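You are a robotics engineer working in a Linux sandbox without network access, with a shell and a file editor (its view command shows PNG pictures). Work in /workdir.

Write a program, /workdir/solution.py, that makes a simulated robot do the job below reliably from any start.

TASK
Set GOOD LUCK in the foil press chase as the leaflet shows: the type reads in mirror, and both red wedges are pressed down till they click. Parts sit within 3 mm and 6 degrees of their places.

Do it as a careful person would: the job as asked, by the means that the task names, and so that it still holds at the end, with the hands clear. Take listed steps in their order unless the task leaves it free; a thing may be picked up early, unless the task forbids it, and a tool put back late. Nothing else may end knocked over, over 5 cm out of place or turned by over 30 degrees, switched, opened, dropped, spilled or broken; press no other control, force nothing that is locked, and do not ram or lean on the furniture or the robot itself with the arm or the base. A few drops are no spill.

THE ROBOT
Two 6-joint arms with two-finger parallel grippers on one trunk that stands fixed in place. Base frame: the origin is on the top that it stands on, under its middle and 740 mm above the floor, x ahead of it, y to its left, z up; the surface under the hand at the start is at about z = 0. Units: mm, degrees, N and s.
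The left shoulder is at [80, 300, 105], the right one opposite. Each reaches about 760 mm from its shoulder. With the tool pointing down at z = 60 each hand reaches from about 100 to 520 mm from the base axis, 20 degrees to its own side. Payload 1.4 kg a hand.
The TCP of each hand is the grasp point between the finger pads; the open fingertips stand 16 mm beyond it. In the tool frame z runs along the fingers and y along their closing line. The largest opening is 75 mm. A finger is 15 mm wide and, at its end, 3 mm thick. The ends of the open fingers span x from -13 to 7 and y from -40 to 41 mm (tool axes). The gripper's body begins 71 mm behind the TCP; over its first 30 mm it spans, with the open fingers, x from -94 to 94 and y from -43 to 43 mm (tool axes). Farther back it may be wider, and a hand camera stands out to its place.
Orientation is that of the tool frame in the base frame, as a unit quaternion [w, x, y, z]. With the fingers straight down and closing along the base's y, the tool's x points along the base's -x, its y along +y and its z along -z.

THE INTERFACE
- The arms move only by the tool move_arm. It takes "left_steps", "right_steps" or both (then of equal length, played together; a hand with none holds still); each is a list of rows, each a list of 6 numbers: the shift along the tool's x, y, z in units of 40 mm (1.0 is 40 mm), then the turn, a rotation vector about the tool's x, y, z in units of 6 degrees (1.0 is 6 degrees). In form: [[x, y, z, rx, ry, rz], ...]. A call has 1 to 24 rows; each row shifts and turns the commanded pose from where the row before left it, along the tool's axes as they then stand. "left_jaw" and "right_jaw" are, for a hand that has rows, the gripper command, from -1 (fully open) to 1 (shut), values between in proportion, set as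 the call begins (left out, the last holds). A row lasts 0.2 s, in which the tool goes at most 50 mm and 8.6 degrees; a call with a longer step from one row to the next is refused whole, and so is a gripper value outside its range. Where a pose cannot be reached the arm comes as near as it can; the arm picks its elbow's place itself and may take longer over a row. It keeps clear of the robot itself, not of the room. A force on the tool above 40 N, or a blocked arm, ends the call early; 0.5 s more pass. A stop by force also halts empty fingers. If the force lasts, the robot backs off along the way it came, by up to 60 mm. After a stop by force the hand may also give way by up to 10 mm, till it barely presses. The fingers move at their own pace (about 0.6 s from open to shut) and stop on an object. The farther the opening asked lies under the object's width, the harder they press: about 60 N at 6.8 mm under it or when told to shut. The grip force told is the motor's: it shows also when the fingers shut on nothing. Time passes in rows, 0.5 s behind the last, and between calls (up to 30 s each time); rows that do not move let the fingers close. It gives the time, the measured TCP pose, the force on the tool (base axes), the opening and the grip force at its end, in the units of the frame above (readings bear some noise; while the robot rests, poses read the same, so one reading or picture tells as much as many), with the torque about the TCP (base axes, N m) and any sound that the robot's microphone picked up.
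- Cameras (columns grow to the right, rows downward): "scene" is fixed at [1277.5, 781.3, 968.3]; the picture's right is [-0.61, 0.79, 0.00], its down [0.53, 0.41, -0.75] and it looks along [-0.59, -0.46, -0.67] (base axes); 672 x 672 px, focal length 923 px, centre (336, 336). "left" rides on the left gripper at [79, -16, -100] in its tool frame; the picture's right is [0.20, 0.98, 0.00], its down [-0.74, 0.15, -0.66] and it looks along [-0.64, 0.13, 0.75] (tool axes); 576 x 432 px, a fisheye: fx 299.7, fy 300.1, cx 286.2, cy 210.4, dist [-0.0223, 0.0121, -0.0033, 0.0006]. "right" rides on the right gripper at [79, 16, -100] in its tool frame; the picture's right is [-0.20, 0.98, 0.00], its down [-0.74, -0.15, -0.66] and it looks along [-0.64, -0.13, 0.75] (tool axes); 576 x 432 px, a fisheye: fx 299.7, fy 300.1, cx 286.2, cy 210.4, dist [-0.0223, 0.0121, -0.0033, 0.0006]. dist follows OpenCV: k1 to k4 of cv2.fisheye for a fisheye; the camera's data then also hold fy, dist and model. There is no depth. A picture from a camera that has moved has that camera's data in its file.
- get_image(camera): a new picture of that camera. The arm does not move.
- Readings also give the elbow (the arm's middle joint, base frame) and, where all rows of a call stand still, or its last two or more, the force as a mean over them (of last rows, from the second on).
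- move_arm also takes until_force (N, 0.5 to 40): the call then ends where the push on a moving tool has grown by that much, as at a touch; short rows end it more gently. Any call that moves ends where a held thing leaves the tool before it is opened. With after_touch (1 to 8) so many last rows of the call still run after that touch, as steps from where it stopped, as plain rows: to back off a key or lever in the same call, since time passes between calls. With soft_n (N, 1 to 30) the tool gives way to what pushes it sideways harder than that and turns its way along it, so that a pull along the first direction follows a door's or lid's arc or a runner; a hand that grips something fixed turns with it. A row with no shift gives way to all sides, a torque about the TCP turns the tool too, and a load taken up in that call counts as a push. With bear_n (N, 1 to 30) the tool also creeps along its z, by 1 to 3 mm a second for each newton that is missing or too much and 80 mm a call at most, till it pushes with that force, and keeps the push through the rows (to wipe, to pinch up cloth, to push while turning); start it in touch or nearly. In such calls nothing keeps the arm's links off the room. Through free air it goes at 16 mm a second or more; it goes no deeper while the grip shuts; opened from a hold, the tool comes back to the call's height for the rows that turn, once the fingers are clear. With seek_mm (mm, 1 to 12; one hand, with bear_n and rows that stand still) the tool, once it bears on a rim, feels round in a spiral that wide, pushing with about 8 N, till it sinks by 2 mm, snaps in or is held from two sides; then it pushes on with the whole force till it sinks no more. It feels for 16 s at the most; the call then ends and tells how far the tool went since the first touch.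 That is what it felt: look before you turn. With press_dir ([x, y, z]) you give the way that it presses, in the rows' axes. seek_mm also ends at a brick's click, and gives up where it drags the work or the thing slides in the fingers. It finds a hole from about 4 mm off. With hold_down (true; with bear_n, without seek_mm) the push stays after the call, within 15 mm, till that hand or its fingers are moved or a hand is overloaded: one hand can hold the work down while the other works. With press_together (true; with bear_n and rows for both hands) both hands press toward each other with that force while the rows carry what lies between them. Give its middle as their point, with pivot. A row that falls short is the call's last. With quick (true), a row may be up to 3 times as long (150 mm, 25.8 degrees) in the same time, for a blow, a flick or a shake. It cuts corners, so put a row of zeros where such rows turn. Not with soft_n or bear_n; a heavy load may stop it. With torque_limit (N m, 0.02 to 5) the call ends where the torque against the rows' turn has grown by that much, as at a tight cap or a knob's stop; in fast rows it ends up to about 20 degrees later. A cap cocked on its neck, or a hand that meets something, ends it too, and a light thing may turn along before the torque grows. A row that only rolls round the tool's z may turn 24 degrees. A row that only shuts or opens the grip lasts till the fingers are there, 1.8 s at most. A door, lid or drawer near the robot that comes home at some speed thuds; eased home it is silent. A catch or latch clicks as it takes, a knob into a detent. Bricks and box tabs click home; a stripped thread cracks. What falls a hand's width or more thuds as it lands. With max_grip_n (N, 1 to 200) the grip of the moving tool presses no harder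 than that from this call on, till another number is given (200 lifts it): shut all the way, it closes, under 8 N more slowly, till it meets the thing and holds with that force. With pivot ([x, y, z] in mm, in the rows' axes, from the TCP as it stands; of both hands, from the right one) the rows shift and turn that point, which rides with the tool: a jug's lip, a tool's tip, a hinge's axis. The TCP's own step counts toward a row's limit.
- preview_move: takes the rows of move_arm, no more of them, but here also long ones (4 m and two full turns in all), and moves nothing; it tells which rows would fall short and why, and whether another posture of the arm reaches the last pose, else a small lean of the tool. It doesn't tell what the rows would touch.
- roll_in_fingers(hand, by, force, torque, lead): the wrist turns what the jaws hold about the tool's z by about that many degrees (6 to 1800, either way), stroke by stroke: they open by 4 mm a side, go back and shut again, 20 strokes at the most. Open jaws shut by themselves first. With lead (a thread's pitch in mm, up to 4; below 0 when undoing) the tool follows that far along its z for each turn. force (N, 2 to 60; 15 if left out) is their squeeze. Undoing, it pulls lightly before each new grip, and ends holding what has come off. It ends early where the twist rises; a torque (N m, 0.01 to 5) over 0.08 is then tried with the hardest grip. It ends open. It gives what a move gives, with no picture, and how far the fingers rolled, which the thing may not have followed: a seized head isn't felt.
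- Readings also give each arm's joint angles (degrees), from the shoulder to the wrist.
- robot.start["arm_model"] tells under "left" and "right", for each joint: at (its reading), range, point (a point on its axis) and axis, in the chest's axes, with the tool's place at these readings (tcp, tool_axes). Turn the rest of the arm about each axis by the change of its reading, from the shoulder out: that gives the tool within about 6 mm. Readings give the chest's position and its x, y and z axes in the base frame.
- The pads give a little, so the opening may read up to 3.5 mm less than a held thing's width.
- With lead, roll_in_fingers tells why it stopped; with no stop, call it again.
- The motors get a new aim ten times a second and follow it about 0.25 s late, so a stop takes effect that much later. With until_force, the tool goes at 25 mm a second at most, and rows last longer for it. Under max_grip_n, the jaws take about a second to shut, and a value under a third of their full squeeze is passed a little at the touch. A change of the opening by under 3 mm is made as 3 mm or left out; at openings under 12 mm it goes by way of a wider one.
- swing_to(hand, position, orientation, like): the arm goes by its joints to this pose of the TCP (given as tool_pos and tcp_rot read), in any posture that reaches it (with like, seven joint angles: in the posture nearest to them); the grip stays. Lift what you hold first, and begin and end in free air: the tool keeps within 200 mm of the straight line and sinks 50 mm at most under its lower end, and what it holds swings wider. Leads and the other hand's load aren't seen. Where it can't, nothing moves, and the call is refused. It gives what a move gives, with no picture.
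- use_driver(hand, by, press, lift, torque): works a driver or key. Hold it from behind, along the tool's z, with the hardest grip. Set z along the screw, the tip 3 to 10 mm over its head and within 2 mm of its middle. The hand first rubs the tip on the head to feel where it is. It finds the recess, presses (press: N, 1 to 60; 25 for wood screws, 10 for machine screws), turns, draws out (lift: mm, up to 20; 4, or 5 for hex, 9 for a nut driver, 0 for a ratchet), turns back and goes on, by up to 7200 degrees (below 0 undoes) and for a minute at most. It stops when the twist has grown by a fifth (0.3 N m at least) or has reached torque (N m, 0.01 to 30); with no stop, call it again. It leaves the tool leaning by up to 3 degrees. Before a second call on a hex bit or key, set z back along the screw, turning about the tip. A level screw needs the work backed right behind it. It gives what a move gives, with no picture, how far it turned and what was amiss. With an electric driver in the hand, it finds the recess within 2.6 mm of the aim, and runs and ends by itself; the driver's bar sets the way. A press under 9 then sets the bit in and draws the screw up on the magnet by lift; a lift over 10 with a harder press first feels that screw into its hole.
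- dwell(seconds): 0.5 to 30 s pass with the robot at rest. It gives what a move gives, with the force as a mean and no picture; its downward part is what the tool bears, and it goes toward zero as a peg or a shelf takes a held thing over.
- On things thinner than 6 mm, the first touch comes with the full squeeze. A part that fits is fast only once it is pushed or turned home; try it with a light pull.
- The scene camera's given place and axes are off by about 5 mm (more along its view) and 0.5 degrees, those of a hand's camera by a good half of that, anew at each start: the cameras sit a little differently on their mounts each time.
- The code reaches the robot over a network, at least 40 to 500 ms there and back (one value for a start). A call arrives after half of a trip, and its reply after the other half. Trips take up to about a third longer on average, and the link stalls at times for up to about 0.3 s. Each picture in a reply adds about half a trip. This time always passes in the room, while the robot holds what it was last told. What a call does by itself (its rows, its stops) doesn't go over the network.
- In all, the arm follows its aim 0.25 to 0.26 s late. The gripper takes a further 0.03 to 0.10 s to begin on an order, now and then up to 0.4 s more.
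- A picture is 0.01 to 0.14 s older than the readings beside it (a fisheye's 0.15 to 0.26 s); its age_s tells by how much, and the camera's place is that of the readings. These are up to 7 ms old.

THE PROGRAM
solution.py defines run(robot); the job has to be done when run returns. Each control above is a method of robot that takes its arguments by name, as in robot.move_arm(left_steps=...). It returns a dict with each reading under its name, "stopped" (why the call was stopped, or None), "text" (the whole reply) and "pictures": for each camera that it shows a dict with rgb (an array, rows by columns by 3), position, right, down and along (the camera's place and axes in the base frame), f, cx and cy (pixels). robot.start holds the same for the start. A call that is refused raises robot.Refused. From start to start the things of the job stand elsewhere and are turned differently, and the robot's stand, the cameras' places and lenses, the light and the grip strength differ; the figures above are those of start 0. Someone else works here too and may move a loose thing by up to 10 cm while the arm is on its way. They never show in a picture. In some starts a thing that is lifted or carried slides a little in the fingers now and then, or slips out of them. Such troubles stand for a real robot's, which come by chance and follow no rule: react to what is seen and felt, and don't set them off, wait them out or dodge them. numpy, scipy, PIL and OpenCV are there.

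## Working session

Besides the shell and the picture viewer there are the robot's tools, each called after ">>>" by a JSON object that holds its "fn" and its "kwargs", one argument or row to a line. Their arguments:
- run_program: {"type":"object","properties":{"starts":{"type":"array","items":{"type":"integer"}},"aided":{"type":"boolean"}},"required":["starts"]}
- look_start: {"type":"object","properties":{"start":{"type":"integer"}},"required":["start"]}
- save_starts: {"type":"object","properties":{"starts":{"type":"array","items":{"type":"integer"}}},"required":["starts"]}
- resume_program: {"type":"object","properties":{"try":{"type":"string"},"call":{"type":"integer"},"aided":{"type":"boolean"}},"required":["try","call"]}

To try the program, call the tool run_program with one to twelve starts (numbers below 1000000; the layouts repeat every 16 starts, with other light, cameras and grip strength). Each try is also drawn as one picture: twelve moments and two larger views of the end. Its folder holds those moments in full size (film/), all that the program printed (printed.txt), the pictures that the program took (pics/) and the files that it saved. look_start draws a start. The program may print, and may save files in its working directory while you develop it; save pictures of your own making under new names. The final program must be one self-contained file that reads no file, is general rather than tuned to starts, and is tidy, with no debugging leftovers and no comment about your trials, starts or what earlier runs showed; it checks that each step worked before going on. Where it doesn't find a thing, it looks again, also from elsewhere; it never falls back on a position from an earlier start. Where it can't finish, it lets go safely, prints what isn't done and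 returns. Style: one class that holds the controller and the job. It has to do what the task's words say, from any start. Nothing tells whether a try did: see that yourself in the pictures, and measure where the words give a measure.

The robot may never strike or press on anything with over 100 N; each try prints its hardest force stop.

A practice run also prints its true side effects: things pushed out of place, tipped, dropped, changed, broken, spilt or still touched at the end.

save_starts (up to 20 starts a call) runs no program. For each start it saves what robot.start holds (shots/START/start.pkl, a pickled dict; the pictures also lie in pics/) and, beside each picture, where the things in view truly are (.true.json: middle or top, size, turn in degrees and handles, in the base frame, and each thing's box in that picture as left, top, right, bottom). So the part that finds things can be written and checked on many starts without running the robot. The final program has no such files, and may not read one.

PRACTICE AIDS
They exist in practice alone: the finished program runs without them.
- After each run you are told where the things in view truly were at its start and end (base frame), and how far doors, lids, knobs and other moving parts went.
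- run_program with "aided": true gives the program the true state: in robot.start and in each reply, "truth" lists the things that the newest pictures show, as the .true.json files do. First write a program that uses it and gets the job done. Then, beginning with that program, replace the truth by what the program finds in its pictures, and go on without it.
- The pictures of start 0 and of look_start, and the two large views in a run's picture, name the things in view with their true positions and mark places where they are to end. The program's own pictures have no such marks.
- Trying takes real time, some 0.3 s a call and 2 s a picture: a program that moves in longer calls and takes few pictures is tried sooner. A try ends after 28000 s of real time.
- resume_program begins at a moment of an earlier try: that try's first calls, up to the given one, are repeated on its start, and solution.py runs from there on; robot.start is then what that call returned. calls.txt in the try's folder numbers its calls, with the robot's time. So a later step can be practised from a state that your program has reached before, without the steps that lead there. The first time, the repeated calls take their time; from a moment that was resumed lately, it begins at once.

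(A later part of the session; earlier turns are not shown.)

```bash
cd /workdir && cat src/a_geom.py src/b_arm.py src/c_shapes.py
```

```text
"""Sets GOOD LUCK in the foil press chase.

Lengths are in mm and angles in degrees; a pose is a 4 x 4 matrix. The chase's frame lies on the
table under its middle, x towards the spacers' end and y away from the label. A part's frame lies
in the middle of its foot, with the axes that it has when it sits in the chase.
"""
import re
from functools import cache
from itertools import product
from types import SimpleNamespace as Record

import cv2
import numpy as np
from scipy.sparse import csr_matrix
from scipy.sparse.csgraph import dijkstra
from scipy.spatial import ConvexHull
from scipy.spatial.transform import Rotation

# ---------------------------------------------------------------- poses

X, Y, Z = np.eye(3)


def shift(x=0.0, y=0.0, z=0.0):
    pose = np.eye(4)
    pose[:3, 3] = x, y, z
    return pose


def twist(vector):
    """The pose of a shift (first three numbers) and a rotation vector (last three)."""
    pose = shift(*vector[:3])
    pose[:3, :3] = cv2.Rodrigues(np.radians(np.asarray(vector[3:], float)))[0]
    return pose


def untwist(pose):
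    return np.r_[pose[:3, 3], Rotation.from_matrix(pose[:3, :3]).as_rotvec(degrees=True)]


def turn(axis, angle):
    return twist(np.r_[0, 0, 0, axis * angle])


def euler(axes, angles):
    """The poses of one or many sets of Euler angles."""
    poses = np.tile(np.eye(4), angles.shape[:-1] + (1, 1))
    poses[..., :3, :3] = Rotation.from_euler(axes, angles, degrees=True).as_matrix()
    return poses


def invert(pose):
    back = np.eye(4)
    back[:3, :3] = pose[:3, :3].T
    back[:3, 3] = -pose[:3, :3].T @ pose[:3, 3]
    return back


def carry(pose, points):
    return np.asarray(points, float) @ pose[:3, :3].T + pose[:3, 3]


def about(point, pose):
    """The motion `pose`, made about `point` instead of the origin."""
    return shift(*point) @ pose @ shift(*-np.asarray(point, float))


def unit(vectors):
    return vectors / (np.linalg.norm(vectors, axis=-1, keepdims=True) + 1e-12)


def heading(vector):
    return np.degrees(np.arctan2(vector[1], vector[0]))


def gap(first, second):
    """Distance and angle between two poses."""
    step = untwist(invert(first) @ second)
    return np.linalg.norm(step[:3]), np.linalg.norm(step[3:])


def slopes(function, at, step=1e-3):
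    """Value and Jacobian of a function."""
    value = function(at)
    return value, np.stack([(function(at + step * way) - value) / step for way in np.eye(len(at))], -1)

# ---------------------------------------------------------------- arms

SIDE = {"left": 1, "right": -1}
OTHER = {"left": "right", "right": "left"}
ROOT = {hand: np.array([60.0, 300 * side, 0]) for hand, side in SIDE.items()}
LOWEST = np.array([-148, -88, 2, -88, 2, -118])
HIGHEST = np.array([173, 118, 175, 88, 178, 118])
STIFFNESS = np.array([80, 80, 80, 10, 10, 10])           # N m to the radian
UPPER_ARM, FOREARM, WRIST, HAND = 264.0, (245.0, 0, 60.0), 74.0, (44.0, 0, 166.25)
DOWN = np.diag([-1.0, 1, -1, 1])
TIP = 15.3                               # the fingertips' distance beyond the TCP
WIDEST = 75.0
MOUNT = {"left": twist([78.8, -16.45, -99.95, -34.3, -27.97, 74.73]),
         "right": twist([78.8, 16.45, -99.95, -29.5, -36.3, 96.82])}


def arm_frames(hand, joints):
    """The frames of the upper arm, the forearm, the wrist and the tool."""
    side = SIDE[hand]
    upper = shift(*ROOT[hand]) @ turn(Z, -side * joints[0]) @ shift(20, 0, 105) @ turn(Y, joints[1])
    fore = upper @ shift(z=UPPER_ARM) @ turn(Y, joints[2] - 90)
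    wrist = fore @ shift(*FOREARM) @ turn(Y, joints[3] - 90)
    tool = wrist @ shift(z=-WRIST) @ turn(X, side * (joints[4] - 90)) @ turn(Z, side * joints[5]) @ DOWN
    return upper, fore, wrist, tool @ shift(*HAND)


def solve(hand, poses):
    """The joint angles for one pose or many, whatever their limits; too far off, the elbow overstretches."""
    side, axes = SIDE[hand], poses[..., :3, :3] * [-1, 1, -1]
    x, y, z = np.moveaxis(poses[..., :3, 3] - poses[..., :3, :3] @ HAND - ROOT[hand] - 105 * Z, -1, 0)
    swing = np.arctan2(y, x)
    cos, sin = np.cos(swing)[..., None], np.sin(swing)[..., None]
    outward, sideways = cos * axes[..., 0, :] + sin * axes[..., 1, :], cos * axes[..., 1, :] - sin * axes[..., 0, :]
    pitch = np.arctan2(outward[..., 2], axes[..., 2, 2])
    out, up = np.hypot(x, y) - 20 + WRIST * np.sin(pitch), z + WRIST * np.cos(pitch)
    fore = np.linalg.norm(FOREARM)
    stretch = (out ** 2 + up ** 2 - UPPER_ARM ** 2 - fore ** 2) / (2 * UPPER_ARM * fore)
    bend = np.arccos(stretch.clip(-1, 1)) - 4.5 * (stretch - 1).clip(0)
    shoulder = np.arctan2(out, up) - np.arctan2(fore * np.sin(bend), UPPER_ARM + fore * np.cos(bend))
    elbow = bend + np.arctan2(FOREARM[2], FOREARM[0])
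    return np.degrees(np.stack([-side * swing, shoulder, elbow, pitch - shoulder - elbow + np.pi,
                                np.pi / 2 - side * np.arcsin(sideways[..., 2].clip(-1, 1)),
                                side * np.arctan2(sideways[..., 0], sideways[..., 1])], -1))


def leeway(joints):
    """How far the joints are from their limits, the stretched elbow among them."""
    room = np.minimum(joints - LOWEST, HIGHEST - joints).min(-1)
    return np.minimum(room, (joints[..., 2] - 14) / 2)


def pushing(hand, joints, force):
    """The joint angles to aim at so that the soft arm, held at these, pushes with this force."""
    levers = slopes(lambda at: carry(arm_frames(hand, at)[3], TIP * Z), joints)[1]
    aim = joints + np.degrees(np.degrees(force @ levers) / 1000 / STIFFNESS)
    while force.any() and leeway(aim) < min(1, leeway(joints) - 0.1):
        aim = joints + 0.8 * (aim - joints)
    return aim


def is_cramped(hand, joints):
    """Whether the hand is near its own shoulder, the trunk or the other arm."""
    x, y, _ = arm_frames(hand, joints)[3][:3, 3]
    return joints[2] > 120 or np.hypot(x, y) < 240 or SIDE[hand] * y < -130


def rows_between(poses):
    """The robot's rows that lead from each pose to the next."""
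    return [(untwist(invert(a) @ b) / [40, 40, 40, 6, 6, 6]).tolist() for a, b in zip(poses, poses[1:])]


# What the readings leave out, and its likely size: the joints' offsets, their play, the base's
# shift and tilt, and the give of four joints under the arm's weight.
ERROR_MEANS = np.r_[[0] * 18, 0.2, 0.1, 1.6, -0.7]
ERROR_SIZES = np.r_[1, 1, 1, 2.5, 2.5, 3, [0.12] * 6, 20, 20, 20, 0.8, 0.8, 0.3, 0.4, 0.4, 0.7, 0.5]
PLAY, BASE, GIVE = slice(6, 12), slice(12, 18), slice(18, 22)


def joint_errors(joints, errors):
    slants = np.stack([joints[..., 1], joints[..., 1:3].sum(-1), joints[..., 1:4].sum(-1), joints[..., 4] - 90], -1)
    give = np.zeros(joints.shape)
    give[..., 1:5] = errors[GIVE] * np.sin(np.radians(slants))
    return errors[:6] + errors[PLAY] + give


def base_error(hand, errors):
    return about(ROOT[hand], twist(errors[BASE]))


def true_frames(hand, joints, errors):
    return base_error(hand, errors) @ np.array(arm_frames(hand, joints + joint_errors(joints, errors)))


def joints_to_read(hand, poses, errors):
    """What the joints have to read for the tool to be truly at the poses."""
    joints = solve(hand, invert(base_error(hand, errors)) @ poses)
    return joints - joint_errors(joints - errors[:6], errors)


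# Balls (x, y, z, radius) that cover the upper arm, the forearm, the wrist and the gripper's body.
LINK_BALLS = ([(0, 0, z, 44) for z in (80, 160, 220)],
              [(0, 0, 0, 50), (20, 0, 45, 50)] + [(x, 0, 60, 42) for x in (75, 120, 165, 205)],
              [(0, 0, 0, 48), (40, 0, -35, 42), (0, 0, -74, 46), (55, 0, -74, 45)],
              [(x, y, -71, 16) for x in (-90, -68, -46, -24, -3) for y in (-32, 0, 32)]
              + [(-44, 0, -100, 38), (-44, 0, -130, 38)])
# A finger's rim: tool x and z, and how far its inner and outer faces lie behind the pad.
FINGER_RIM = np.array([(6, -45, 2, 22), (6, -26, 1.5, 14), (6, -11.6, 1.1, 7.6), (6, -3, 0.7, 6.2), (6, 6, 0.4, 4.6),
                       (6, TIP, 0, 2.9), (-0.8, TIP, 0, 2.9), (-7.5, TIP, 0, 2.9), (-12, 9.5, 0.2, 3.9),
                       (-16.5, 3.5, 0.5, 5), (-22, -3, 0.7, 6.2), (-31, -11.6, 1.1, 7.6), (-41, -21, 1.5, 12),
                       (-51, -28, 1.7, 15), (-62, -35, 2, 18), (-81, -44, 2, 22), (-95, -50, 2, 22)])


def hand_balls(hand, opening):
    """Balls that cover the gripper with its fingers and its camera, in the tool's frame."""
    side = SIDE[hand]
    camera = [(30, -6 * side, -88, 14), (58, -11 * side, -98, 14), (88, -28 * side, -108, 15), (88, -8 * side, -108, 15)]
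    fingers = [(x, way * (opening / 2 + y), z, 0) for x, z, *faces in FINGER_RIM for y in faces for way in (1, -1)]
    return np.array(LINK_BALLS[3] + camera + fingers, float)


def carry_balls(pose, balls):
    balls = np.asarray(balls, float)
    return np.c_[carry(pose, balls[:, :3]), balls[:, 3]]


def arm_balls(frames, tool_balls):
    return np.concatenate([carry_balls(*link) for link in zip(frames, LINK_BALLS[:3] + (tool_balls,))])


def aimed(hand, swing, reach, height, roll=0, lean=0, outward=0):
    """A tool pose by its bearing and distance from the arm's foot; the bearing counts towards the middle."""
    return (shift(*ROOT[hand]) @ turn(Z, -SIDE[hand] * swing) @ shift(reach, 0, height) @ turn(Y, -outward)
            @ turn(Z, roll) @ turn(Y, lean) @ DOWN)


def above(poses, height):
    """The poses lifted; a tool that leans far also draws back a little."""
    lifted, back = poses.copy(), -poses[..., :3, 2] * [1, 1, 0]
    lifted[..., :3, 3] += height * (Z + back * (4 * np.linalg.norm(back, axis=-1, keepdims=True) - 1.5).clip(0, 0.9))
    return lifted


def clearance(balls, room):
    """How far balls stay outside the margins of the solids and the other arm in a room."""
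    depths = (room.planes[..., :3] @ balls[:, :3].T + room.planes[..., 3:]).max(1) - balls[:, 3]
    apart = np.linalg.norm(balls[:, None, :3] - room.balls[:, :3], axis=-1) - balls[:, 3:] - room.balls[:, 3]
    return min(depths.min(), apart.min())



# ---------------------------------------------------------------- shapes

# Colour channels; an edge is brighter in its channel on its left.
LIGHT = np.array([1, 1, 1]) / 3
WARM = np.array([0.7, 0, -0.7])
RED = np.array([0.7, -0.7, 0])
NONE = np.zeros(3)
ANY = np.full(3, 9.0)                    # stands for a step of any colour
GOLD = np.array([1, 0, -0.6])

RIM, FLOOR = 16.0, 6.0                   # heights of the chase's top and of its pocket's floor
OUTER, POCKET, NOTCH = (82.5, 54.0), (58.3, 35.0), (64.7, 9.2)       # half sizes
ROW = 22.0                               # a row's distance from the chase's middle
DEPTH = 25.0                             # of every part, across its row
BODY, FACE = 21.8, 23.0                  # heights of a type block's shoulder and of its letter
STROKE = 3.6


def arc(x, y, half_width, half_height, start, end):
    angles = np.radians(np.linspace(start, end, int(abs(end - start) / 15) + 1))
    return list(np.c_[x + half_width * np.cos(angles), y + half_height * np.sin(angles)])


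# Each type block's width, and the middle lines of its mirrored letter.
TYPE = {
    "G": (21.7, [arc(0, 0, 7.35, 6.95, 132, -180), [(-9, -0.6), (-0.7, -0.6)]]),
    "O": (22.6, [arc(0, 0, 7.55, 7, 0, 360)]),
    "D": (20.6, [[(8.8, 7)] + arc(0.4, 0, 7, 7, 90, 270) + [(8.8, -7)], [(7, 8.8), (7, -8.8)]]),
    "L": (19.5, [[(6.1, 8.8), (6.1, -8.8)], [(7.9, -7), (-7.7, -7)]]),
    "U": (22.6, [[(-7.8, 8.8)] + arc(0, -0.85, 7.8, 6.15, 180, 360) + [(7.8, 8.8)]]),
    "C": (21.4, [arc(-0.9, 0, 7.25, 6.95, 136, -136)]),
    "K": (23.8, [[(8.5, 8.8), (8.5, -8.8)], [(8.5, -3), (-7.3, 8.7)], [(2.1, 0.9), (-7.3, -8.7)]]),
    "E": (19.7, [[(6.5, 8.8), (6.5, -8.8)], [(8.3, 7), (-8.1, 7)], [(8.3, 0), (-6.5, 0)], [(8.3, -7), (-8.1, -7)]]),
    "T": (21.7, [[(-8.75, 7), (8.75, 7)], [(0, 8.8), (0, -8.8)]]),
}


def edge(start, end, left, right, outline=NONE, crease=NONE, spacing=2.5, margin=1.2, most=99):
    """Samples of an edge. Each row: point, direction, the normals of the faces to its left and
    right, and the channel in which it shows with one of them in sight and with both."""
    start, end = np.array(start, float), np.array(end, float)
    length = np.linalg.norm(end - start)
    count = int(np.clip(round((length - 2 * margin) / spacing), 1, most))
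    way = (end - start) / length
    spots = margin + (np.arange(count) + 0.5) / count * (length - 2 * margin)
    return [(start + spot * way, way, left, right, outline, crease) for spot in spots]


def ring(corners):
    return zip(corners, list(corners[1:]) + [corners[0]])


def rectangle(left, right, near, far, z):
    return [(left, near, z), (right, near, z), (right, far, z), (left, far, z)]


def decal(corners, channel):
    return [row for start, end in ring(corners) for row in edge(start, end, Z, Z, crease=channel)]


def solid(corners):
    """A convex body: its corners, and the planes that bound it."""
    corners = np.array(corners, float)
    return Record(corners=corners, planes=np.unique(ConvexHull(corners).equations.round(6), axis=0))


def box(left, right, near, far, bottom, top):
    return solid(rectangle(left, right, near, far, bottom) + rectangle(left, right, near, far, top))


def part_shape(kind, levels, outline, crease=NONE, extra=(), spacing=2.5):
    """A convex part from its level sections (width, depth, height), the lowest first."""
    rings = np.array([rectangle(-width / 2, width / 2, -depth / 2, depth / 2, z) for width, depth, z in levels])
    sides = unit(np.cross(np.roll(rings[1:], -1, 1) - rings[1:], rings[1:] - rings[:-1]))
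    faces, rows = [[-Z] * 4, *sides, [Z] * 4], list(extra)
    for i, k in product(range(len(rings)), range(4)):
        lines = [(rings[i, k], rings[i, (k + 1) % 4], faces[i + 1][k], faces[i][k])]
        lines += [(rings[i - 1, k], rings[i, k], faces[i][k - 1], faces[i][k])] * (i > 0)
        for line in lines:
            rows += edge(*line, outline, crease, spacing, most=16)
    corners = rings.reshape(-1, 3)
    size = np.ptp(corners, axis=0)
    return Record(edges=np.array(rows, float), solids=[solid(corners)], size=size, middle=size[2] / 2 * Z, kind=kind)


def block(width, depth, height):
    return [(width, depth, 0), (width, depth, height)]


def stroke_distance(points, strokes):
    """How far points lie from the middle lines of a letter; the lines end square."""
    nearest = np.full(len(points), np.inf)
    for stroke in strokes:
        for start, end in zip(np.array(stroke[:-1]), np.array(stroke[1:])):
            way, length = unit(end - start), np.linalg.norm(end - start)
            along = (points - start) @ way
            across = np.abs((points - start) @ [-way[1], way[0]])
            nearest = np.minimum(nearest, np.where(np.abs(along - length / 2) < length / 2 + 0.3, across, np.inf))
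    return nearest


def letter_edges(strokes):
    rows = []
    for stroke in strokes:
        line = [np.r_[point, FACE] for point in stroke]
        for run in (line, line[::-1]):
            for start, end in zip(run, run[1:]):
                out = np.cross(unit(end - start), Z) * STROKE / 2
                rows += edge(start + out, end + out, Z, Z, crease=LIGHT, spacing=2, margin=0)
            rows += edge(end + out, end - out, Z, Z, crease=LIGHT)
    rows = np.array(rows, float)
    beside = rows[:, 0] + 0.8 * np.cross(rows[:, 1], Z)
    return rows[stroke_distance(beside[:, :2], strokes) > STROKE / 2 + 0.4]


def chase_shape():
    (ox, oy), (px, py), (nx, ny) = OUTER, POCKET, NOTCH
    half = [(px, -py), (px, -ny), (nx, -ny), (nx, ny), (px, ny), (px, py)]
    pocket = [(x, y, RIM) for x, y in half + [(-x, -y) for x, y in half]][::-1]
    rows = decal(rectangle(-35, 35, -50, -38.8, RIM + 0.2), LIGHT)
    for y in (ROW, -ROW):
        rows += decal([(-73.9, y - 6.1, RIM + 0.2), (-62.8, y, RIM + 0.2), (-73.9, y + 6.1, RIM + 0.2)], RED)
    for corners, outline in ((rectangle(-ox, ox, -oy, oy, RIM), RED), (pocket, LIGHT)):
        for start, end in ring(np.array(corners)):
            rows += edge(start, end, Z, np.cross(unit(end - start), Z), outline, LIGHT, spacing=3)
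    solids = [box(-ox, ox, -oy, oy, 0, FLOOR - 2)]
    for side in (1, -1):
        solids += [box(-ox, ox, side * py, side * oy, 0, RIM), box(side * nx, side * ox, -oy, oy, 0, RIM),
                   box(side * px, side * ox, ny, oy, 0, RIM), box(side * px, side * ox, -ny, -oy, 0, RIM),
                   box(side * ox, side * 106, -12, 12, 0, 7)]
    pairs = [((x, y * (oy - 9), RIM), (x, y * (oy + 16), 8), 8 * RED) for x in range(-72, 73, 24) for y in (1, -1)]
    pairs += [((x * (ox - 10), y, RIM), (x * (ox + 16), y, 8), 8 * RED) for y in (-44, -26, 26, 44) for x in (1, -1)]
    pairs += [((x, -44.5, RIM), (x, 44.5, RIM), 2.5 * LIGHT) for x in range(-27, 28, 9)]
    return Record(edges=np.array(rows, float), solids=solids, middle=RIM * Z, kind="chase", pairs=np.array(pairs),
                  grain=(9, 10))


def leaflet_shape():
    """The stand with the leaflet; its frame lies in the middle of the front edge, y to the back."""
    face = turn(X, 60)
    sheet = carry(face, rectangle(-210, 210, 0, 301.5, 0))
    panels = [carry(face, np.c_[corners, np.zeros(4)]) for corners in (
        [(72, 29), (180, 29), (180, 100), (72, 100)], [(-85.5, 48), (20.5, 28.5), (35, 93.5), (-71, 112)],
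        [(-191, 187), (-121, 175), (-111.5, 218), (-181, 230)])]
    rows = [row for corners, channel in [(sheet, LIGHT)] + [(panel, -LIGHT) for panel in panels]
            for start, end in ring(corners)
            for row in edge(start, end, face[:3, 2], face[:3, 2], crease=channel, spacing=12, margin=6)]
    pairs = [(carry(face, (x, 18, 0)), (x, -22, 0), 8 * RED) for x in range(-190, 191, 38)]
    for panel in panels:
        middle = panel.mean(0)
        for out in [(start + end) / 2 - middle for start, end in ring(panel)]:
            pairs += [(middle + out + 14 * unit(out), middle + out - 12 * unit(out), 2.5 * LIGHT)]
    return Record(edges=np.array(rows, float), solids=[solid(np.r_[sheet, rectangle(-210, 210, 0, 195, 0)[2:]])],
                  middle=sheet.mean(0) / 2, kind="leaflet", pairs=np.array(pairs), grain=(12, 5))


# A finger's outline in its own camera: tool x, distance from the pad, tool z.
FINGER = np.array([(6.1, 21.46, -45), (6.07, 7.54, -11.62), (6.02, 2.81, 15.26), (6.02, -0.1, 15.26),
                   (-7.55, -0.1, 15.26), (-49.9, 2.02, -35)])


def fingers_shape(opening):
    rows, solids = [], []
    for side in (1, -1):
        place = lambda points: (np.array(points, float) + [0, opening / 2, 0]) * [1, side, 1]
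        line = place(FINGER)[::side]
        for start, end in zip(line, line[1:]):
            rows += edge(start, end, X, X, crease=-LIGHT, margin=min(3, np.linalg.norm(end - start) / 8))
        solids.append(solid(place(list(FINGER[1:5]) + [(6, 1.2, -11.6), (-31, 1.2, -11.6), (-31, 7.5, -11.6),
                                                       (-7.5, 2.8, TIP)])))
        solids.append(solid(place([FINGER[1], (6, 1.2, -11.6), (-31, 1.2, -11.6), (-31, 7.5, -11.6)]
                                  + [(x, y, z) for x, z in ((7, -46), (7, -60), (-70, -46), (-70, -60))
                                     for y in (2, 23)])))
    solids.append(box(-105, 9, -48, 48, -110, -54))
    return Record(edges=np.array(rows, float), solids=solids, middle=TIP * Z, kind="fingers")


CHASE, LEAFLET = chase_shape(), leaflet_shape()
POLE = [box(-46, 46, -46, 46, 0, 95), box(-160, 28, -28, 28, 0, 600)]
PLATES = [box(24, 96, 199 * side, 401 * side, 0, 4) for side in SIDE.values()]
TURRETS = [box(18, 110, 256 * side, 344 * side, 0, 140) for side in SIDE.values()]
SHAPES = {name: part_shape("type", block(width, DEPTH + 0.3, BODY), WARM, extra=letter_edges(strokes))
          for name, (width, strokes) in TYPE.items()}
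SHAPES["block"] = part_shape("type", block(22, DEPTH, BODY), WARM)
SHAPES["spacer"] = part_shape("spacer", block(12, DEPTH, 19), ANY, ANY, spacing=2)
SHAPES["spacer"].edges[:, 0] = (SHAPES["spacer"].edges[:, 0] - 9.5 * Z) * [0.98, 0.99, 0.935] + 9.5 * Z    # bevelled
SHAPES["bar"] = part_shape("bar", block(129, 18, 10), RED - LIGHT, spacing=1.5)
SHAPES["wedge"] = part_shape("wedge", [(9.5, 23.2, 0), (13.9, DEPTH, 7), (13.9, DEPTH, 20.4)], RED, ANY)


def letter_pattern(strokes):
    across, down = np.meshgrid(np.arange(-13, 14) * GRAIN, np.arange(-14, 15) * GRAIN)
    ink = (STROKE / 2 - stroke_distance(np.c_[across.ravel(), down.ravel()], strokes)) / GRAIN + 0.5
    return cv2.GaussianBlur(np.float32(ink.clip(0, 1).reshape(across.shape)), (0, 0), 0.7)


GRAIN = 0.8                              # mm to a pixel of the letters' patterns
PATTERNS = {name: letter_pattern(strokes) for name, (_, strokes) in TYPE.items()}
# The ways in which a part can lie; the first is upright.
FACES = [np.eye(4), turn(Y, 90), turn(Y, -90), turn(X, 90), turn(X, -90), turn(X, 180)]


def lying(shape, face, place):
    """The pose of a thing that lies on the bench on this face, at this x, y and heading."""
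    if shape.kind in ("chase", "leaflet"):
        return shift(*place[:2]) @ turn(Z, place[2])
    height = np.abs(FACES[face][2, :3]) @ shape.size / 2
    return shift(*place[:2], height) @ turn(Z, place[2]) @ FACES[face] @ shift(*-shape.middle)


def tipped(shape, pose, axis, angle):
    """A part's pose turned about a level axis, so that it stands on its lowest edge."""
    pose = about(carry(pose, shape.middle), turn(axis, angle)) @ pose
    return shift(z=-carry(pose, shape.solids[0].corners)[:, 2].min()) @ pose


def place_of(shape, pose):
    """The face, and the x, y and heading, that come nearest to a pose."""
    face = int(np.argmax([pose[2, :3] @ turned[2, :3] for turned in FACES]))
    spot = pose[:3, 3] if shape.kind in ("chase", "leaflet") else carry(pose, shape.middle)
    return face, np.r_[spot[:2], heading((pose @ FACES[face].T)[:, 0])]


PAD = TIP - 4                            # where the pads bear, along the tool's z
PAD_POINTS = np.array([(x, 0, z) for x in np.linspace(-7, 5.5, 6) for z in TIP - np.linspace(0.5, 9.5, 6)])
LIFT = 38.0                              # the height from which the hand comes down on a part
GAPE, RELEASE = 14.0, 7.0                # how much wider than a part the fingers open, on the bench and in the chase
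DRAG = 70.0                              # how far a part is drawn over the bench in one stroke
PRESS = 33                               # the force, in N, at which pressing on a wedge is given up
TWO_WAY = ("O", "bar", "spacer", "wedge")        # parts that may sit either way round


def overhang(shape, tools, way):
    """How far the fingers at these poses in a part's frame stand out over its neighbour on one side."""
    rim = np.array([(x, 0, TIP - back) for back in np.arange(0, 25, 0.5) for x in (7, -9 - 0.8 * back)])
    x, _, z = np.moveaxis(rim @ np.swapaxes(tools[..., :3, :3], -1, -2) + tools[..., None, :3, 3], -1, 0)
    return np.where(z < FACE + 0.5, way * x, 0).max(-1) - shape.size[0] / 2


@cache
def list_grasps(name):
    """The ways to hold a part, the best first: the tool's poses in its frame, its width between the
    pads, a cost, and whether the hold serves on each of its faces and for seating it."""
    shape = SHAPES[name]
    holds = []
    for across, axes in enumerate([np.eye(4), turn(Z, 90), turn(X, 90)][:1 if name == "bar" else 3]):
        length, width, height = np.abs(shape.size @ axes[:3, :3])
        alongs = (0, 20, 40, 58) if name == "bar" else (0, 5) if across else (0, 3, 5, 6.3, 7.5)
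        ups = (1.3, 3) if name == "bar" else (0, height / 2 - 6, 6 - height / 2, height / 2 - 3, 3 - height / 2)
        ups += (height / 2 - 2,) * (name == "wedge" and not across)
        for along, up, flip, lean in product({way * a for a in alongs for way in (1, -1)}, ups, (0, 180),
                                             range(-180, 180, 5)):
            pose = shift(along, 0, up) @ turn(Z, flip) @ turn(Y, lean) @ DOWN @ shift(z=-PAD)
            x, _, z = carry(pose, PAD_POINTS).T
            bite = np.mean((np.abs(x) < length / 2) & (np.abs(z) < height / 2))
            if bite > 0.4:
                holds.append((3 * (1 - bite) + 5 * abs(along) / length + across, shift(*shape.middle) @ axes @ pose,
                              width, not across and abs(lean) <= (30 if name == "wedge" else 25) and abs(along) < 30))
    costs, poses, widths, seating = map(np.array, zip(*sorted(holds, key=lambda hold: hold[0])))
    balls, on_face = hand_balls("left", 40), []
    for face in range(len(FACES)):
        tools = lying(shape, face, (0, 0, 0)) @ poses
        lowest = (tools[:, 2, :3] @ balls[:, :3].T + tools[:, 2, 3:] - balls[:, 3]).min(1)
        on_face.append((lowest > 1.55) & (np.abs(tools[:, 2, 1]) < 0.1))
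    allowed = {"type": 0, "wedge": -1.0}.get(shape.kind, np.inf)
    seating = [seating & (overhang(shape, poses, way) < allowed) for way in (1, -1)]
    return Record(poses=poses, widths=widths, costs=costs, on_face=np.array(on_face), seating=seating)


def make_nips(shape, face, draws):
    """Holds with the very fingertips, canted and askew, from rows of seven numbers between -1 and 1.

    Such a hold can draw a part along; its fault tells by how much it misses the part or meets the bench."""
    size = np.abs(FACES[face][:3, :3]) @ shape.size
    across = np.where(size[:2].max() > 30, size[1] > 30, draws[:, 0] > 0).astype(int)
    length, width = size[across], size[1 - across]
    skews, cant, lean = (draws[:, 4:] * [35, 35, 55]).T
    poses = euler("ZXY", np.c_[180 * (draws[:, 1] > 0), cant, lean]) @ DOWN @ shift(z=-PAD)
    poses[:, 0, 3] += draws[:, 2] * (length / 2 + 3)
    poses[:, 2, 3] += (draws[:, 3] + 1) * size[2] / 2
    pads = (PAD_POINTS @ poses[:, :3, :3].transpose(0, 2, 1) + poses[:, None, :3, 3]
            + np.multiply.outer((0.5, -0.5), width[:, None] * poses[:, :3, 1])[:, :, None])
    inside = np.minimum(length[:, None] / 2 - np.abs(pads[..., 0]), size[2] - pads[..., 2])
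    bite = np.sort(inside)[..., -4].min(0)
    balls = hand_balls("left", size[:2].min() + GAPE)
    lowest = (poses[:, 2, :3] @ balls[:, :3].T + poses[:, 2, 3:] - balls[:, 3]).min(1)
    return Record(poses=invert(lying(shape, face, (0, 0, 0))) @ euler("Z", 90 * across[:, None]) @ poses,
                  widths=width, skews=skews, faults=(2 - bite).clip(0) + (1.5 - lowest).clip(0),
                  costs=(skews / 25) ** 2 + (cant / 15) ** 2 + (lean / 40) ** 2 - bite.clip(0, 6) / 2)


def skewed(tools, angles):
    """Tool poses turned about the upright through their pads."""
    turned = euler("Z", np.asarray(angles)[..., None]) @ tools
    turned[..., :3, 3] = (tools @ [0, 0, PAD, 1])[..., :3] - PAD * turned[..., :3, 2]
    return turned


def cheapest_chain(costs, goals, fits):
    """The cheapest way from row 0 to a goal row, by turns along a row and a column: (row, column) pairs that fit."""
    rows, columns = np.nonzero(np.isfinite(costs))
    graph = csr_matrix((costs[rows, columns], (rows, len(costs) + columns)), (sum(costs.shape),) * 2)
    for _ in range(400):
        before = dijkstra(graph, False, list(goals), True, limit=1000, min_only=True)[1]
        chain = [0]
        while before[chain[-1]] >= 0:
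            chain.append(before[chain[-1]])
        links = [(min(pair), max(pair) - len(costs)) for pair in zip(chain, chain[1:])]
        faults = [link for link in links if not fits(*link)]
        if not faults:
            return links
        for row, column in faults:
            graph[row, len(costs) + column] = 2000
    return []


PARKED = (-12, 225, 150)
BENCH = np.array([(x, y, 12) for x in range(30, 860, 25) for y in range(-575, 576, 25)
                  if np.hypot(x - 60, abs(y) - 300) < 780], float)
ROLLS = (-90, -45, 0, 45, 90)
STANDS = [*product(range(-30, 91, 15), (220, 300, 380, 460), (90, 130), ROLLS, (-20, 0, 25)),
          *product(range(-30, 61, 15), (540, 610), (140,), ROLLS, (0,), (30, 45))]


def seats():
    """The parts in the leaflet's order, each with its place in the chase."""
    places = [("bar", shift(z=FLOOR))] + [("spacer", shift(POCKET[0] - 6, y, FLOOR)) for y in (ROW, -ROW)]
    for word, y in (("GOOD", ROW), ("LUCK", -ROW)):
        end = POCKET[0] - 12
        for name in word:
            places.append((name, shift(end - TYPE[name][0] / 2, y, FLOOR)))
            end -= TYPE[name][0] + 0.3
    return places + [("wedge", shift(7.3 - POCKET[0], y, FLOOR)) for y in (ROW, -ROW)]
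```

```bash
cd /workdir && cat src/d_vision.py src/d_vision2.py
```

```text
# ---------------------------------------------------------------- pictures


def make_view(picture):
    """A picture with its lens, and the camera's pose as it was read."""
    pose = shift(*picture["position"])
    pose[:3, :3] = Rotation.from_matrix(np.c_[picture["right"], picture["down"], picture["along"]]).as_matrix()
    view = Record(image=picture["rgb"].astype(np.float32), pose=pose, bend=picture.get("dist"), blockers=[],
                  focal=np.array([picture["f"], picture.get("fy", picture["f"])]),
                  centre=np.array([picture["cx"], picture["cy"]]) - 0.5)
    view.clear = np.zeros(view.image.shape[:2], np.uint8)
    view.clear[2:-2, 2:-2] = 1
    if view.bend is not None:
        rows, columns = np.indices(view.clear.shape)
        view.clear[np.hypot(columns - view.centre[0], rows - view.centre[1]) > 1.02 * view.focal[0]] = 0
    return view


def project(view, points):
    """The pixels of points that are given in the camera's frame."""
    if view.bend is None:
        return points[..., :2] / np.maximum(points[..., 2:], 1) * view.focal + view.centre
    radius = np.hypot(points[..., 0], points[..., 1]) + 1e-9
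    angle = np.arctan2(radius, points[..., 2])
    bent = angle * np.polyval(np.r_[view.bend[::-1], 1], np.minimum(angle, 1.5) ** 2)
    return points[..., :2] * (bent / radius)[..., None] * view.focal + view.centre


def sight_lines(view, pixels):
    """The directions, in the camera's frame, in which pixels look."""
    flat = (np.asarray(pixels, float) - view.centre) / view.focal
    if view.bend is None:
        return unit(np.concatenate([flat, np.ones_like(flat[..., :1])], -1))
    bent = angle = np.linalg.norm(flat, axis=-1, keepdims=True)
    for _ in range(4):
        angle = bent / np.polyval(np.r_[view.bend[::-1], 1], angle ** 2)
    return np.concatenate([unit(flat) * np.sin(angle), np.cos(angle)], -1)


def pixels_of(view, pose, points):
    return project(view, carry(invert(view.pose) @ pose, points))


def ground_point(view, pixel, height):
    way = view.pose[:3, :3] @ sight_lines(view, pixel)
    return view.pose[:3, 3] + way * (height - view.pose[2, 3]) / min(way[2], -1e-3)


def sample(image, pixels, mode=cv2.INTER_CUBIC):
    grid = pixels.reshape(len(pixels), -1, 2).astype(np.float32)
    return cv2.remap(image, grid, None, mode).reshape(pixels.shape[:-1] + image.shape[2:])


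def silhouette(view, pose, solids, grow=0):
    """The mask of the pixels that solids cover."""
    mask = np.zeros(view.clear.shape, np.uint8)
    shares = np.linspace(0, 1, 7)[:, None, None, None]
    for body in solids:
        points = (shares * body.corners[:, None] + (1 - shares) * body.corners).reshape(-1, 3)
        points = carry(invert(view.pose) @ pose, points)
        pixels = project(view, points[points[:, 2] > 1]).clip(-3000, 3000)
        if len(pixels) > 2:
            cv2.fillConvexPoly(mask, cv2.convexHull(pixels.round().astype(np.int32)), 1)
    return cv2.dilate(mask, np.ones((2 * grow + 1,) * 2, np.uint8))


def is_hidden(eye, points, solids, margin):
    """Whether the lines from the eye to the points pass through solids grown by the margin."""
    hidden = np.zeros(len(points), bool)
    for body in solids:
        room = margin - body.planes[:, 3] - body.planes[:, :3] @ eye
        rate = (points - eye) @ body.planes[:, :3].T + 1e-9
        enter = np.where(rate < 0, room / rate, 0).max(1)
        hidden |= np.maximum(enter, 0) < np.minimum(np.where(rate > 0, room / rate, 1).min(1), 1)
    return hidden


def is_shaded(view, pose, shape):
    """Whether a part is close under the camera's own gripper."""
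    x, y, z = carry(invert(view.blockers[-1][0]) @ pose, shape.middle)
    return np.bool(view.bend is not None and -90 < x < 25 and abs(y) < 45 and z < 90)


def visible_edges(view, shape, pose, others=()):
    """The edge samples that the view shows: points, pixels, normals in the picture, channels."""
    points, ways, left, right, outline, crease = shape.edges.transpose(1, 0, 2)
    eye = carry(invert(pose), view.pose[:3, 3])
    sight = unit(eye - points)
    on_left, on_right = (left * sight).sum(1), (right * sight).sum(1)
    both = np.minimum(on_left, on_right) > 0.1
    single = on_left * on_right < 0
    channels = crease * both[:, None] + outline * (single * np.sign(on_left))[:, None]
    if shape.kind == "spacer":           # its top is bright unless it mirrors the gripper; its sides barely show
        top = 1.0 * (left @ pose[2, :3] > 0.7) - (right @ pose[2, :3] > 0.7)
        channels = np.where(((top != 0) & (both | ~is_shaded(view, pose, shape)))[:, None], top[:, None] * LIGHT,
                            channels * is_shaded(view, pose, shape))
    shown = channels.any(1)
    if shape.kind == "chase":
        shown &= ~is_hidden(eye, points, shape.solids, -0.05)
    for other_pose, solids in list(others) + ([] if shape.kind == "fingers" else view.blockers):
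        back = invert(other_pose)
        shown &= ~is_hidden(carry(back, view.pose[:3, 3]), carry(back @ pose, points), solids, 0.7)
    pixels = pixels_of(view, pose, points)
    shown &= sample(view.clear, pixels[None], cv2.INTER_NEAREST)[0] > 0
    along = unit(pixels_of(view, pose, points + 0.3 * ways) - pixels)[shown]
    return Record(points=points[shown], pixels=pixels[shown], normals=along[:, ::-1] * [1, -1],
                  channels=channels[shown], either=np.abs(channels[shown, 0]) == ANY[0],
                  share=shown.sum() / max(1, channels.any(1).sum()))


def contrast(edges, across):
    """How well colour steps (edge, ..., colour) across the edges agree with their channels."""
    step = np.einsum("e...c,ec->e...", across, edges.channels.astype(np.float32))
    step[edges.either] = np.sqrt(np.square(across[edges.either]).mean(-1))
    return step


def search(view, shape, poses, radius, others=(), stride=1):
    """Slides each pose's edges over the picture. Returns (score, pose) pairs, the best first."""
    if not hasattr(view, "slope"):
        smooth = cv2.GaussianBlur(view.image, (0, 0), 1.0)
        view.slope = [cv2.Sobel(smooth, -1, *order) / 4 * view.clear[..., None] for order in ((1, 0), (0, 1))]
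    steps = np.arange(-(radius // stride), radius // stride + 1) * stride
    offsets = np.stack(np.meshgrid(steps, steps), -1).reshape(-1, 2)
    found = []
    for pose in poses:
        edges = visible_edges(view, shape, pose, others)
        if len(edges.points) < 8:
            continue
        spots = edges.pixels[:, None] + offsets
        by_x, by_y = (sample(slope, spots, cv2.INTER_LINEAR) for slope in view.slope)
        x, y = edges.normals.T[..., None, None].astype(np.float32)
        step, skew = contrast(edges, by_x * x + by_y * y), contrast(edges, by_x * y - by_y * x) ** 2
        scores = ((step * np.abs(step) - skew * edges.either[:, None]) / (step ** 2 + skew + 25)).sum(0) / (len(step) + 10)
        middle = carry(pose, shape.middle)
        pixel = pixels_of(view, pose, shape.middle) + offsets[scores.argmax()]
        if shape.kind == "fingers" or middle[2] > 14 and shape.kind != "chase" or view.pose[2, 3] < 80:
            eye = view.pose[:3, 3]
            moved = eye + view.pose[:3, :3] @ sight_lines(view, pixel) * np.linalg.norm(middle - eye)
        else:
            moved = ground_point(view, pixel, middle[2])
        found.append((scores.max(), shift(*moved - middle) @ pose))
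    return sorted(found, key=lambda hit: -hit[0])


def find_edges(view, edges, reach):
    """Looks across each edge sample for its step. Returns the offsets and whether there is one."""
    steps = np.arange(-reach - 1, reach + 1.01, 0.5)
    along = edges.normals[:, ::-1] * [-1, 1]
    spots = (edges.pixels[:, None, None] + edges.normals[:, None, None] * steps[:, None, None]
             + along[:, None, None] * np.array([-1.5, -0.5, 0.5, 1.5])[:, None])
    profile = sample(view.image, spots).mean(2)
    rise = contrast(edges, profile[:, 2:] - profile[:, :-2])
    before, here, after = rise[:, :-2], rise[:, 1:-1], rise[:, 2:]
    worth = here * np.exp(-(steps[2:-2] / reach) ** 2) * (here >= np.maximum(before, after))
    best = np.arange(len(rise)), worth.argmax(1)
    fine = (before - after)[best] / (2 * (before - 2 * here + after)[best] - 1e-9)
    offsets = steps[2:-2][best[1]] + 0.5 * fine.clip(-1, 1)
    inside = sample(view.clear, (edges.pixels + edges.normals * offsets[:, None])[None], cv2.INTER_NEAREST)[0] > 0
    return offsets, (worth.max(1) > 3) & inside


def refine(view, shape, pose, spread, prior=None, axes=np.eye(4), others=(), reaches=(4, 3, 2, 2)):
    """Fits a pose to the picture's edges. It may leave the prior by about `spread`: three shifts
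    along the given axes and three turns round them, through the shape's middle."""
    prior = pose if prior is None else prior
    pivot = shift(*carry(prior, shape.middle) - axes[:3, 3]) @ axes
    back = invert(pivot) @ prior
    state = untwist(invert(pivot) @ pose @ invert(back))
    firmness = np.diag(1 / np.square(spread))
    for reach in reaches:
        edges = visible_edges(view, shape, pose, others)
        if len(edges.points) < 8:
            return None
        offsets, seen = find_edges(view, edges, reach)

        def misses(at):
            return ((pixels_of(view, pivot @ twist(at) @ back, edges.points) - edges.pixels)
                    * edges.normals).sum(1) - offsets

        for _ in range(3):
            miss, jacobian = slopes(misses, state)
            weights = seen / (1 + (miss / (reach / 5)) ** 2) / 0.7 ** 2
            normal = jacobian.T @ (jacobian * weights[:, None]) + firmness
            state = state - np.linalg.solve(normal, jacobian.T @ (weights * miss) + firmness @ state)
        pose = pivot @ twist(state) @ back
    agree = seen & (np.abs(misses(state)) < 0.7)
    return Record(pose=pose, change=state, covariance=np.linalg.inv(normal), quality=agree.mean(),
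                  count=agree.sum(), share=edges.share)

def cover_balls(view, balls):
    """Takes what the balls hide out of the view."""
    points = carry(invert(view.pose), balls[:, :3])
    for point, radius in zip(points, balls[:, 3]):
        if point[2] > 0 and np.linalg.norm(point) > radius:
            size = np.linalg.norm(project(view, point + radius * unit(np.cross(point, X))) - project(view, point))
            cv2.circle(view.clear, project(view, point).clip(-3000, 3000).astype(int), int(1.1 * size) + 2, 0, -1)


def tints(view):
    return np.log(cv2.GaussianBlur(view.image, (0, 0), 0.8) + 12)


def find_fixture(view, shape):
    """Looks all over the bench for the chase or the leaflet. Returns the best fit, if it is good."""
    step, yaw_step = shape.grain
    places = np.stack(np.meshgrid(np.arange(120, 760, step), np.arange(-480, 480, step), 0), -1).reshape(-1, 3)
    image, guesses = np.dstack([tints(view), view.clear]).astype(np.float32), []
    for yaw in range(0, 360, yaw_step):
        points = places[:, None] + carry(turn(Z, yaw), shape.pairs[:, :2].reshape(-1, 3))
        colours = sample(image, pixels_of(view, np.eye(4), points), cv2.INTER_NEAREST)
        first, second = colours[:, ::2], colours[:, 1::2]
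        agree = ((first - second)[..., :3] * shape.pairs[:, 2]).sum(-1).clip(-1, 1)
        shown = first[..., 3] * second[..., 3]
        scores = (agree * shown).mean(1) / np.sqrt(shown.mean(1) + 0.05)
        guesses.append((scores.max(), shift(*places[scores.argmax()]) @ turn(Z, yaw)))
    poses = [pose @ turn(Z, share * yaw_step) for _, pose in sorted(guesses, key=lambda guess: -guess[0])[:8]
             for share in (-0.6, -0.4, -0.2, 0, 0.2, 0.4, 0.6)]
    fits = [refine(view, shape, pose, (20, 20, 12, 1, 1, 5), reaches=(6, 4, 3, 2))
            for _, pose in search(view, shape, poses, 20, stride=2)[:4]]
    best = max(filter(None, fits), key=lambda fit: fit.count, default=None)
    return best if best and best.quality > 0.62 and best.count > 45 else None


def in_range(view, points):
    """Whether parts at these points would be near enough, and seen steeply enough, to be told."""
    return np.linalg.norm(points - view.pose[:3, 3], axis=-1) < min(380, 2.3 * (view.pose[2, 3] - 12))


def find_spots(view, covers):
    """Patches on the bench with the colour of a part, as (kind, point) pairs."""
    step = 2.5
    ground = np.stack(np.meshgrid(*(view.pose[:2, 3:] + np.arange(-380, 380, step)), 12), -1)[:, :, 0]
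    pixels = pixels_of(view, np.eye(4), ground)
    clear = view.clear.copy()
    for pose, solids in view.blockers + covers:
        clear &= 1 - silhouette(view, pose, solids, 3)
    shown = (sample(clear, pixels, cv2.INTER_NEAREST) > 0) & (np.linalg.norm(ground - view.pose[:3, 3], axis=-1) < 460)
    if shown.sum() < 500:
        return []
    tint = sample(tints(view), pixels, cv2.INTER_LINEAR) @ np.c_[RED / 0.7, WARM / 0.7, LIGHT]
    bench = np.median(tint[shown & (tint[..., 0] <= np.percentile(tint[shown, 0], 60))], axis=0)
    tint = np.where(shown[..., None], tint - bench, 0)
    around = (cv2.medianBlur((128 + 100 * tint).clip(0, 255).astype(np.uint8), 35) - 128.0) / 100
    red, warm, light = np.moveaxis(tint - around, -1, 0)
    wedge = red > 0.65
    brass = (warm > 0.5) & (cv2.dilate(wedge.astype(np.uint8), np.ones((5, 5))) == 0)
    grey = (red > 0.06) & (cv2.dilate((wedge | brass).astype(np.uint8), np.ones((7, 7))) == 0)
    spots = []
    for kind, mask, size, fill in (("wedge", wedge, 9, 0.3), ("type", brass, 11, 0.4),
                                   ("spacer", grey & (light > 0.2), 9, 0.2), ("bar", grey & (light < -0.3), 41, 0.09)):
        share = cv2.GaussianBlur(cv2.blur(np.float32(mask & shown), (size, size)), (0, 0), size / 6)
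        peaks = (share == cv2.dilate(share, np.ones((size + 2, size + 2)))) & (share > fill)
        for point in ground[peaks & (around[..., 0] < 0.12) & in_range(view, ground)]:
            if all(np.linalg.norm(point - other) > step * size for name, other in spots if name == kind):
                spots.append((kind, point))
    return spots


def match_letters(view, pose, slack):
    """Compares the face of a block at about this pose with every letter: (score, name, pose), the best first."""
    half = np.array(PATTERNS["O"].shape[::-1]) // 2 + round(slack / GRAIN)
    points = np.stack(np.meshgrid(*[np.arange(-n, n + 1) * GRAIN for n in half], FACE), -1)[:, :, 0]
    patch = sample(view.image, pixels_of(view, pose, points), cv2.INTER_LINEAR) @ np.float32(GOLD)
    found = []
    for name, pattern in PATTERNS.items():
        _, score, _, spot = cv2.minMaxLoc(cv2.matchTemplate(patch, pattern, cv2.TM_CCOEFF_NORMED))
        found.append((score, name, pose @ shift(*(np.array(spot) - round(slack / GRAIN)) * GRAIN)))
    return sorted(found, key=lambda hit: -hit[0])


def pixel_size(view, point):
    return np.linalg.norm(point - view.pose[:3, 3]) / view.focal[0]


def best_fit(view, shape, poses, slack, spread, others, prior=None, tries=3, axes=np.eye(4), least=0.45):
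    """Searches within `slack` mm of the poses, and fits the most promising ones. None if none fits."""
    radius = int(np.clip(slack / pixel_size(view, carry(poses[0], shape.middle)), 2, 70))
    fits = []
    for _, pose in search(view, shape, poses, radius, others, stride=1 + (radius > 14))[:tries]:
        fit = refine(view, shape, pose, spread, prior, axes, others,
                     reaches=(7, 5, 3, 2, 2) if radius > 30 else (3, 2, 2))
        if fit:
            fit.score = max([score for score, _ in search(view, shape, [fit.pose], 0, others)], default=0)
            fits.append(fit)
    fit = max(fits, key=lambda fit: fit.score + fit.quality, default=None)
    return fit if fit and fit.quality > 0.5 and fit.score > least else None


def reads_as(view, name, pose):
    """Whether the block at this pose bears this letter, this way up."""
    turned = [match_letters(view, pose @ turn(Z, angle), 1.6) for angle in ((0,) if name == "O" else (0, 90, 180, 270))]
    score, best, _ = turned[0][0]
    return best == name and score > 0.6 and score >= max(hits[0][0] for hits in turned)


def recognise(view, kind, point, spread, others):
    """Finds out what lies at a spot. Returns its name and its fit, or None."""
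    if kind != "type":
        shape = SHAPES[kind]
        ways = {"bar": [(0, 180, 3)], "spacer": [(0, 180, 12), (1, 180, 12), (3, 180, 12)],
                "wedge": [(0, 180, 12), (1, 360, 12), (3, 360, 12), (5, 180, 12)]}[kind]
        poses = [lying(shape, face, np.r_[point[:2], yaw]) for face, span, step in ways for yaw in range(0, span, step)]
        fit = best_fit(view, shape, poses, 28 if kind == "bar" else 12, spread, others, tries=6)
        return fit and (kind, fit)
    hits = sorted((match_letters(view, shift(*point[:2]) @ turn(Z, yaw), 9)[0] for yaw in range(0, 360, 10)),
                  key=lambda hit: -hit[0])
    for name in dict.fromkeys(name for score, name, _ in hits[:6] if score > 0.5):
        pose = next(pose for _, other, pose in hits if other == name)
        poses = [pose @ turn(Z, yaw) for yaw in (range(0, 180, 6) if name == "O" else range(-12, 13, 6))]
        fit = best_fit(view, SHAPES[name], poses, 2.5, spread, others, tries=6 if name == "O" else 2)
        if fit and reads_as(view, name, fit.pose):
            return name, fit
    return None
```

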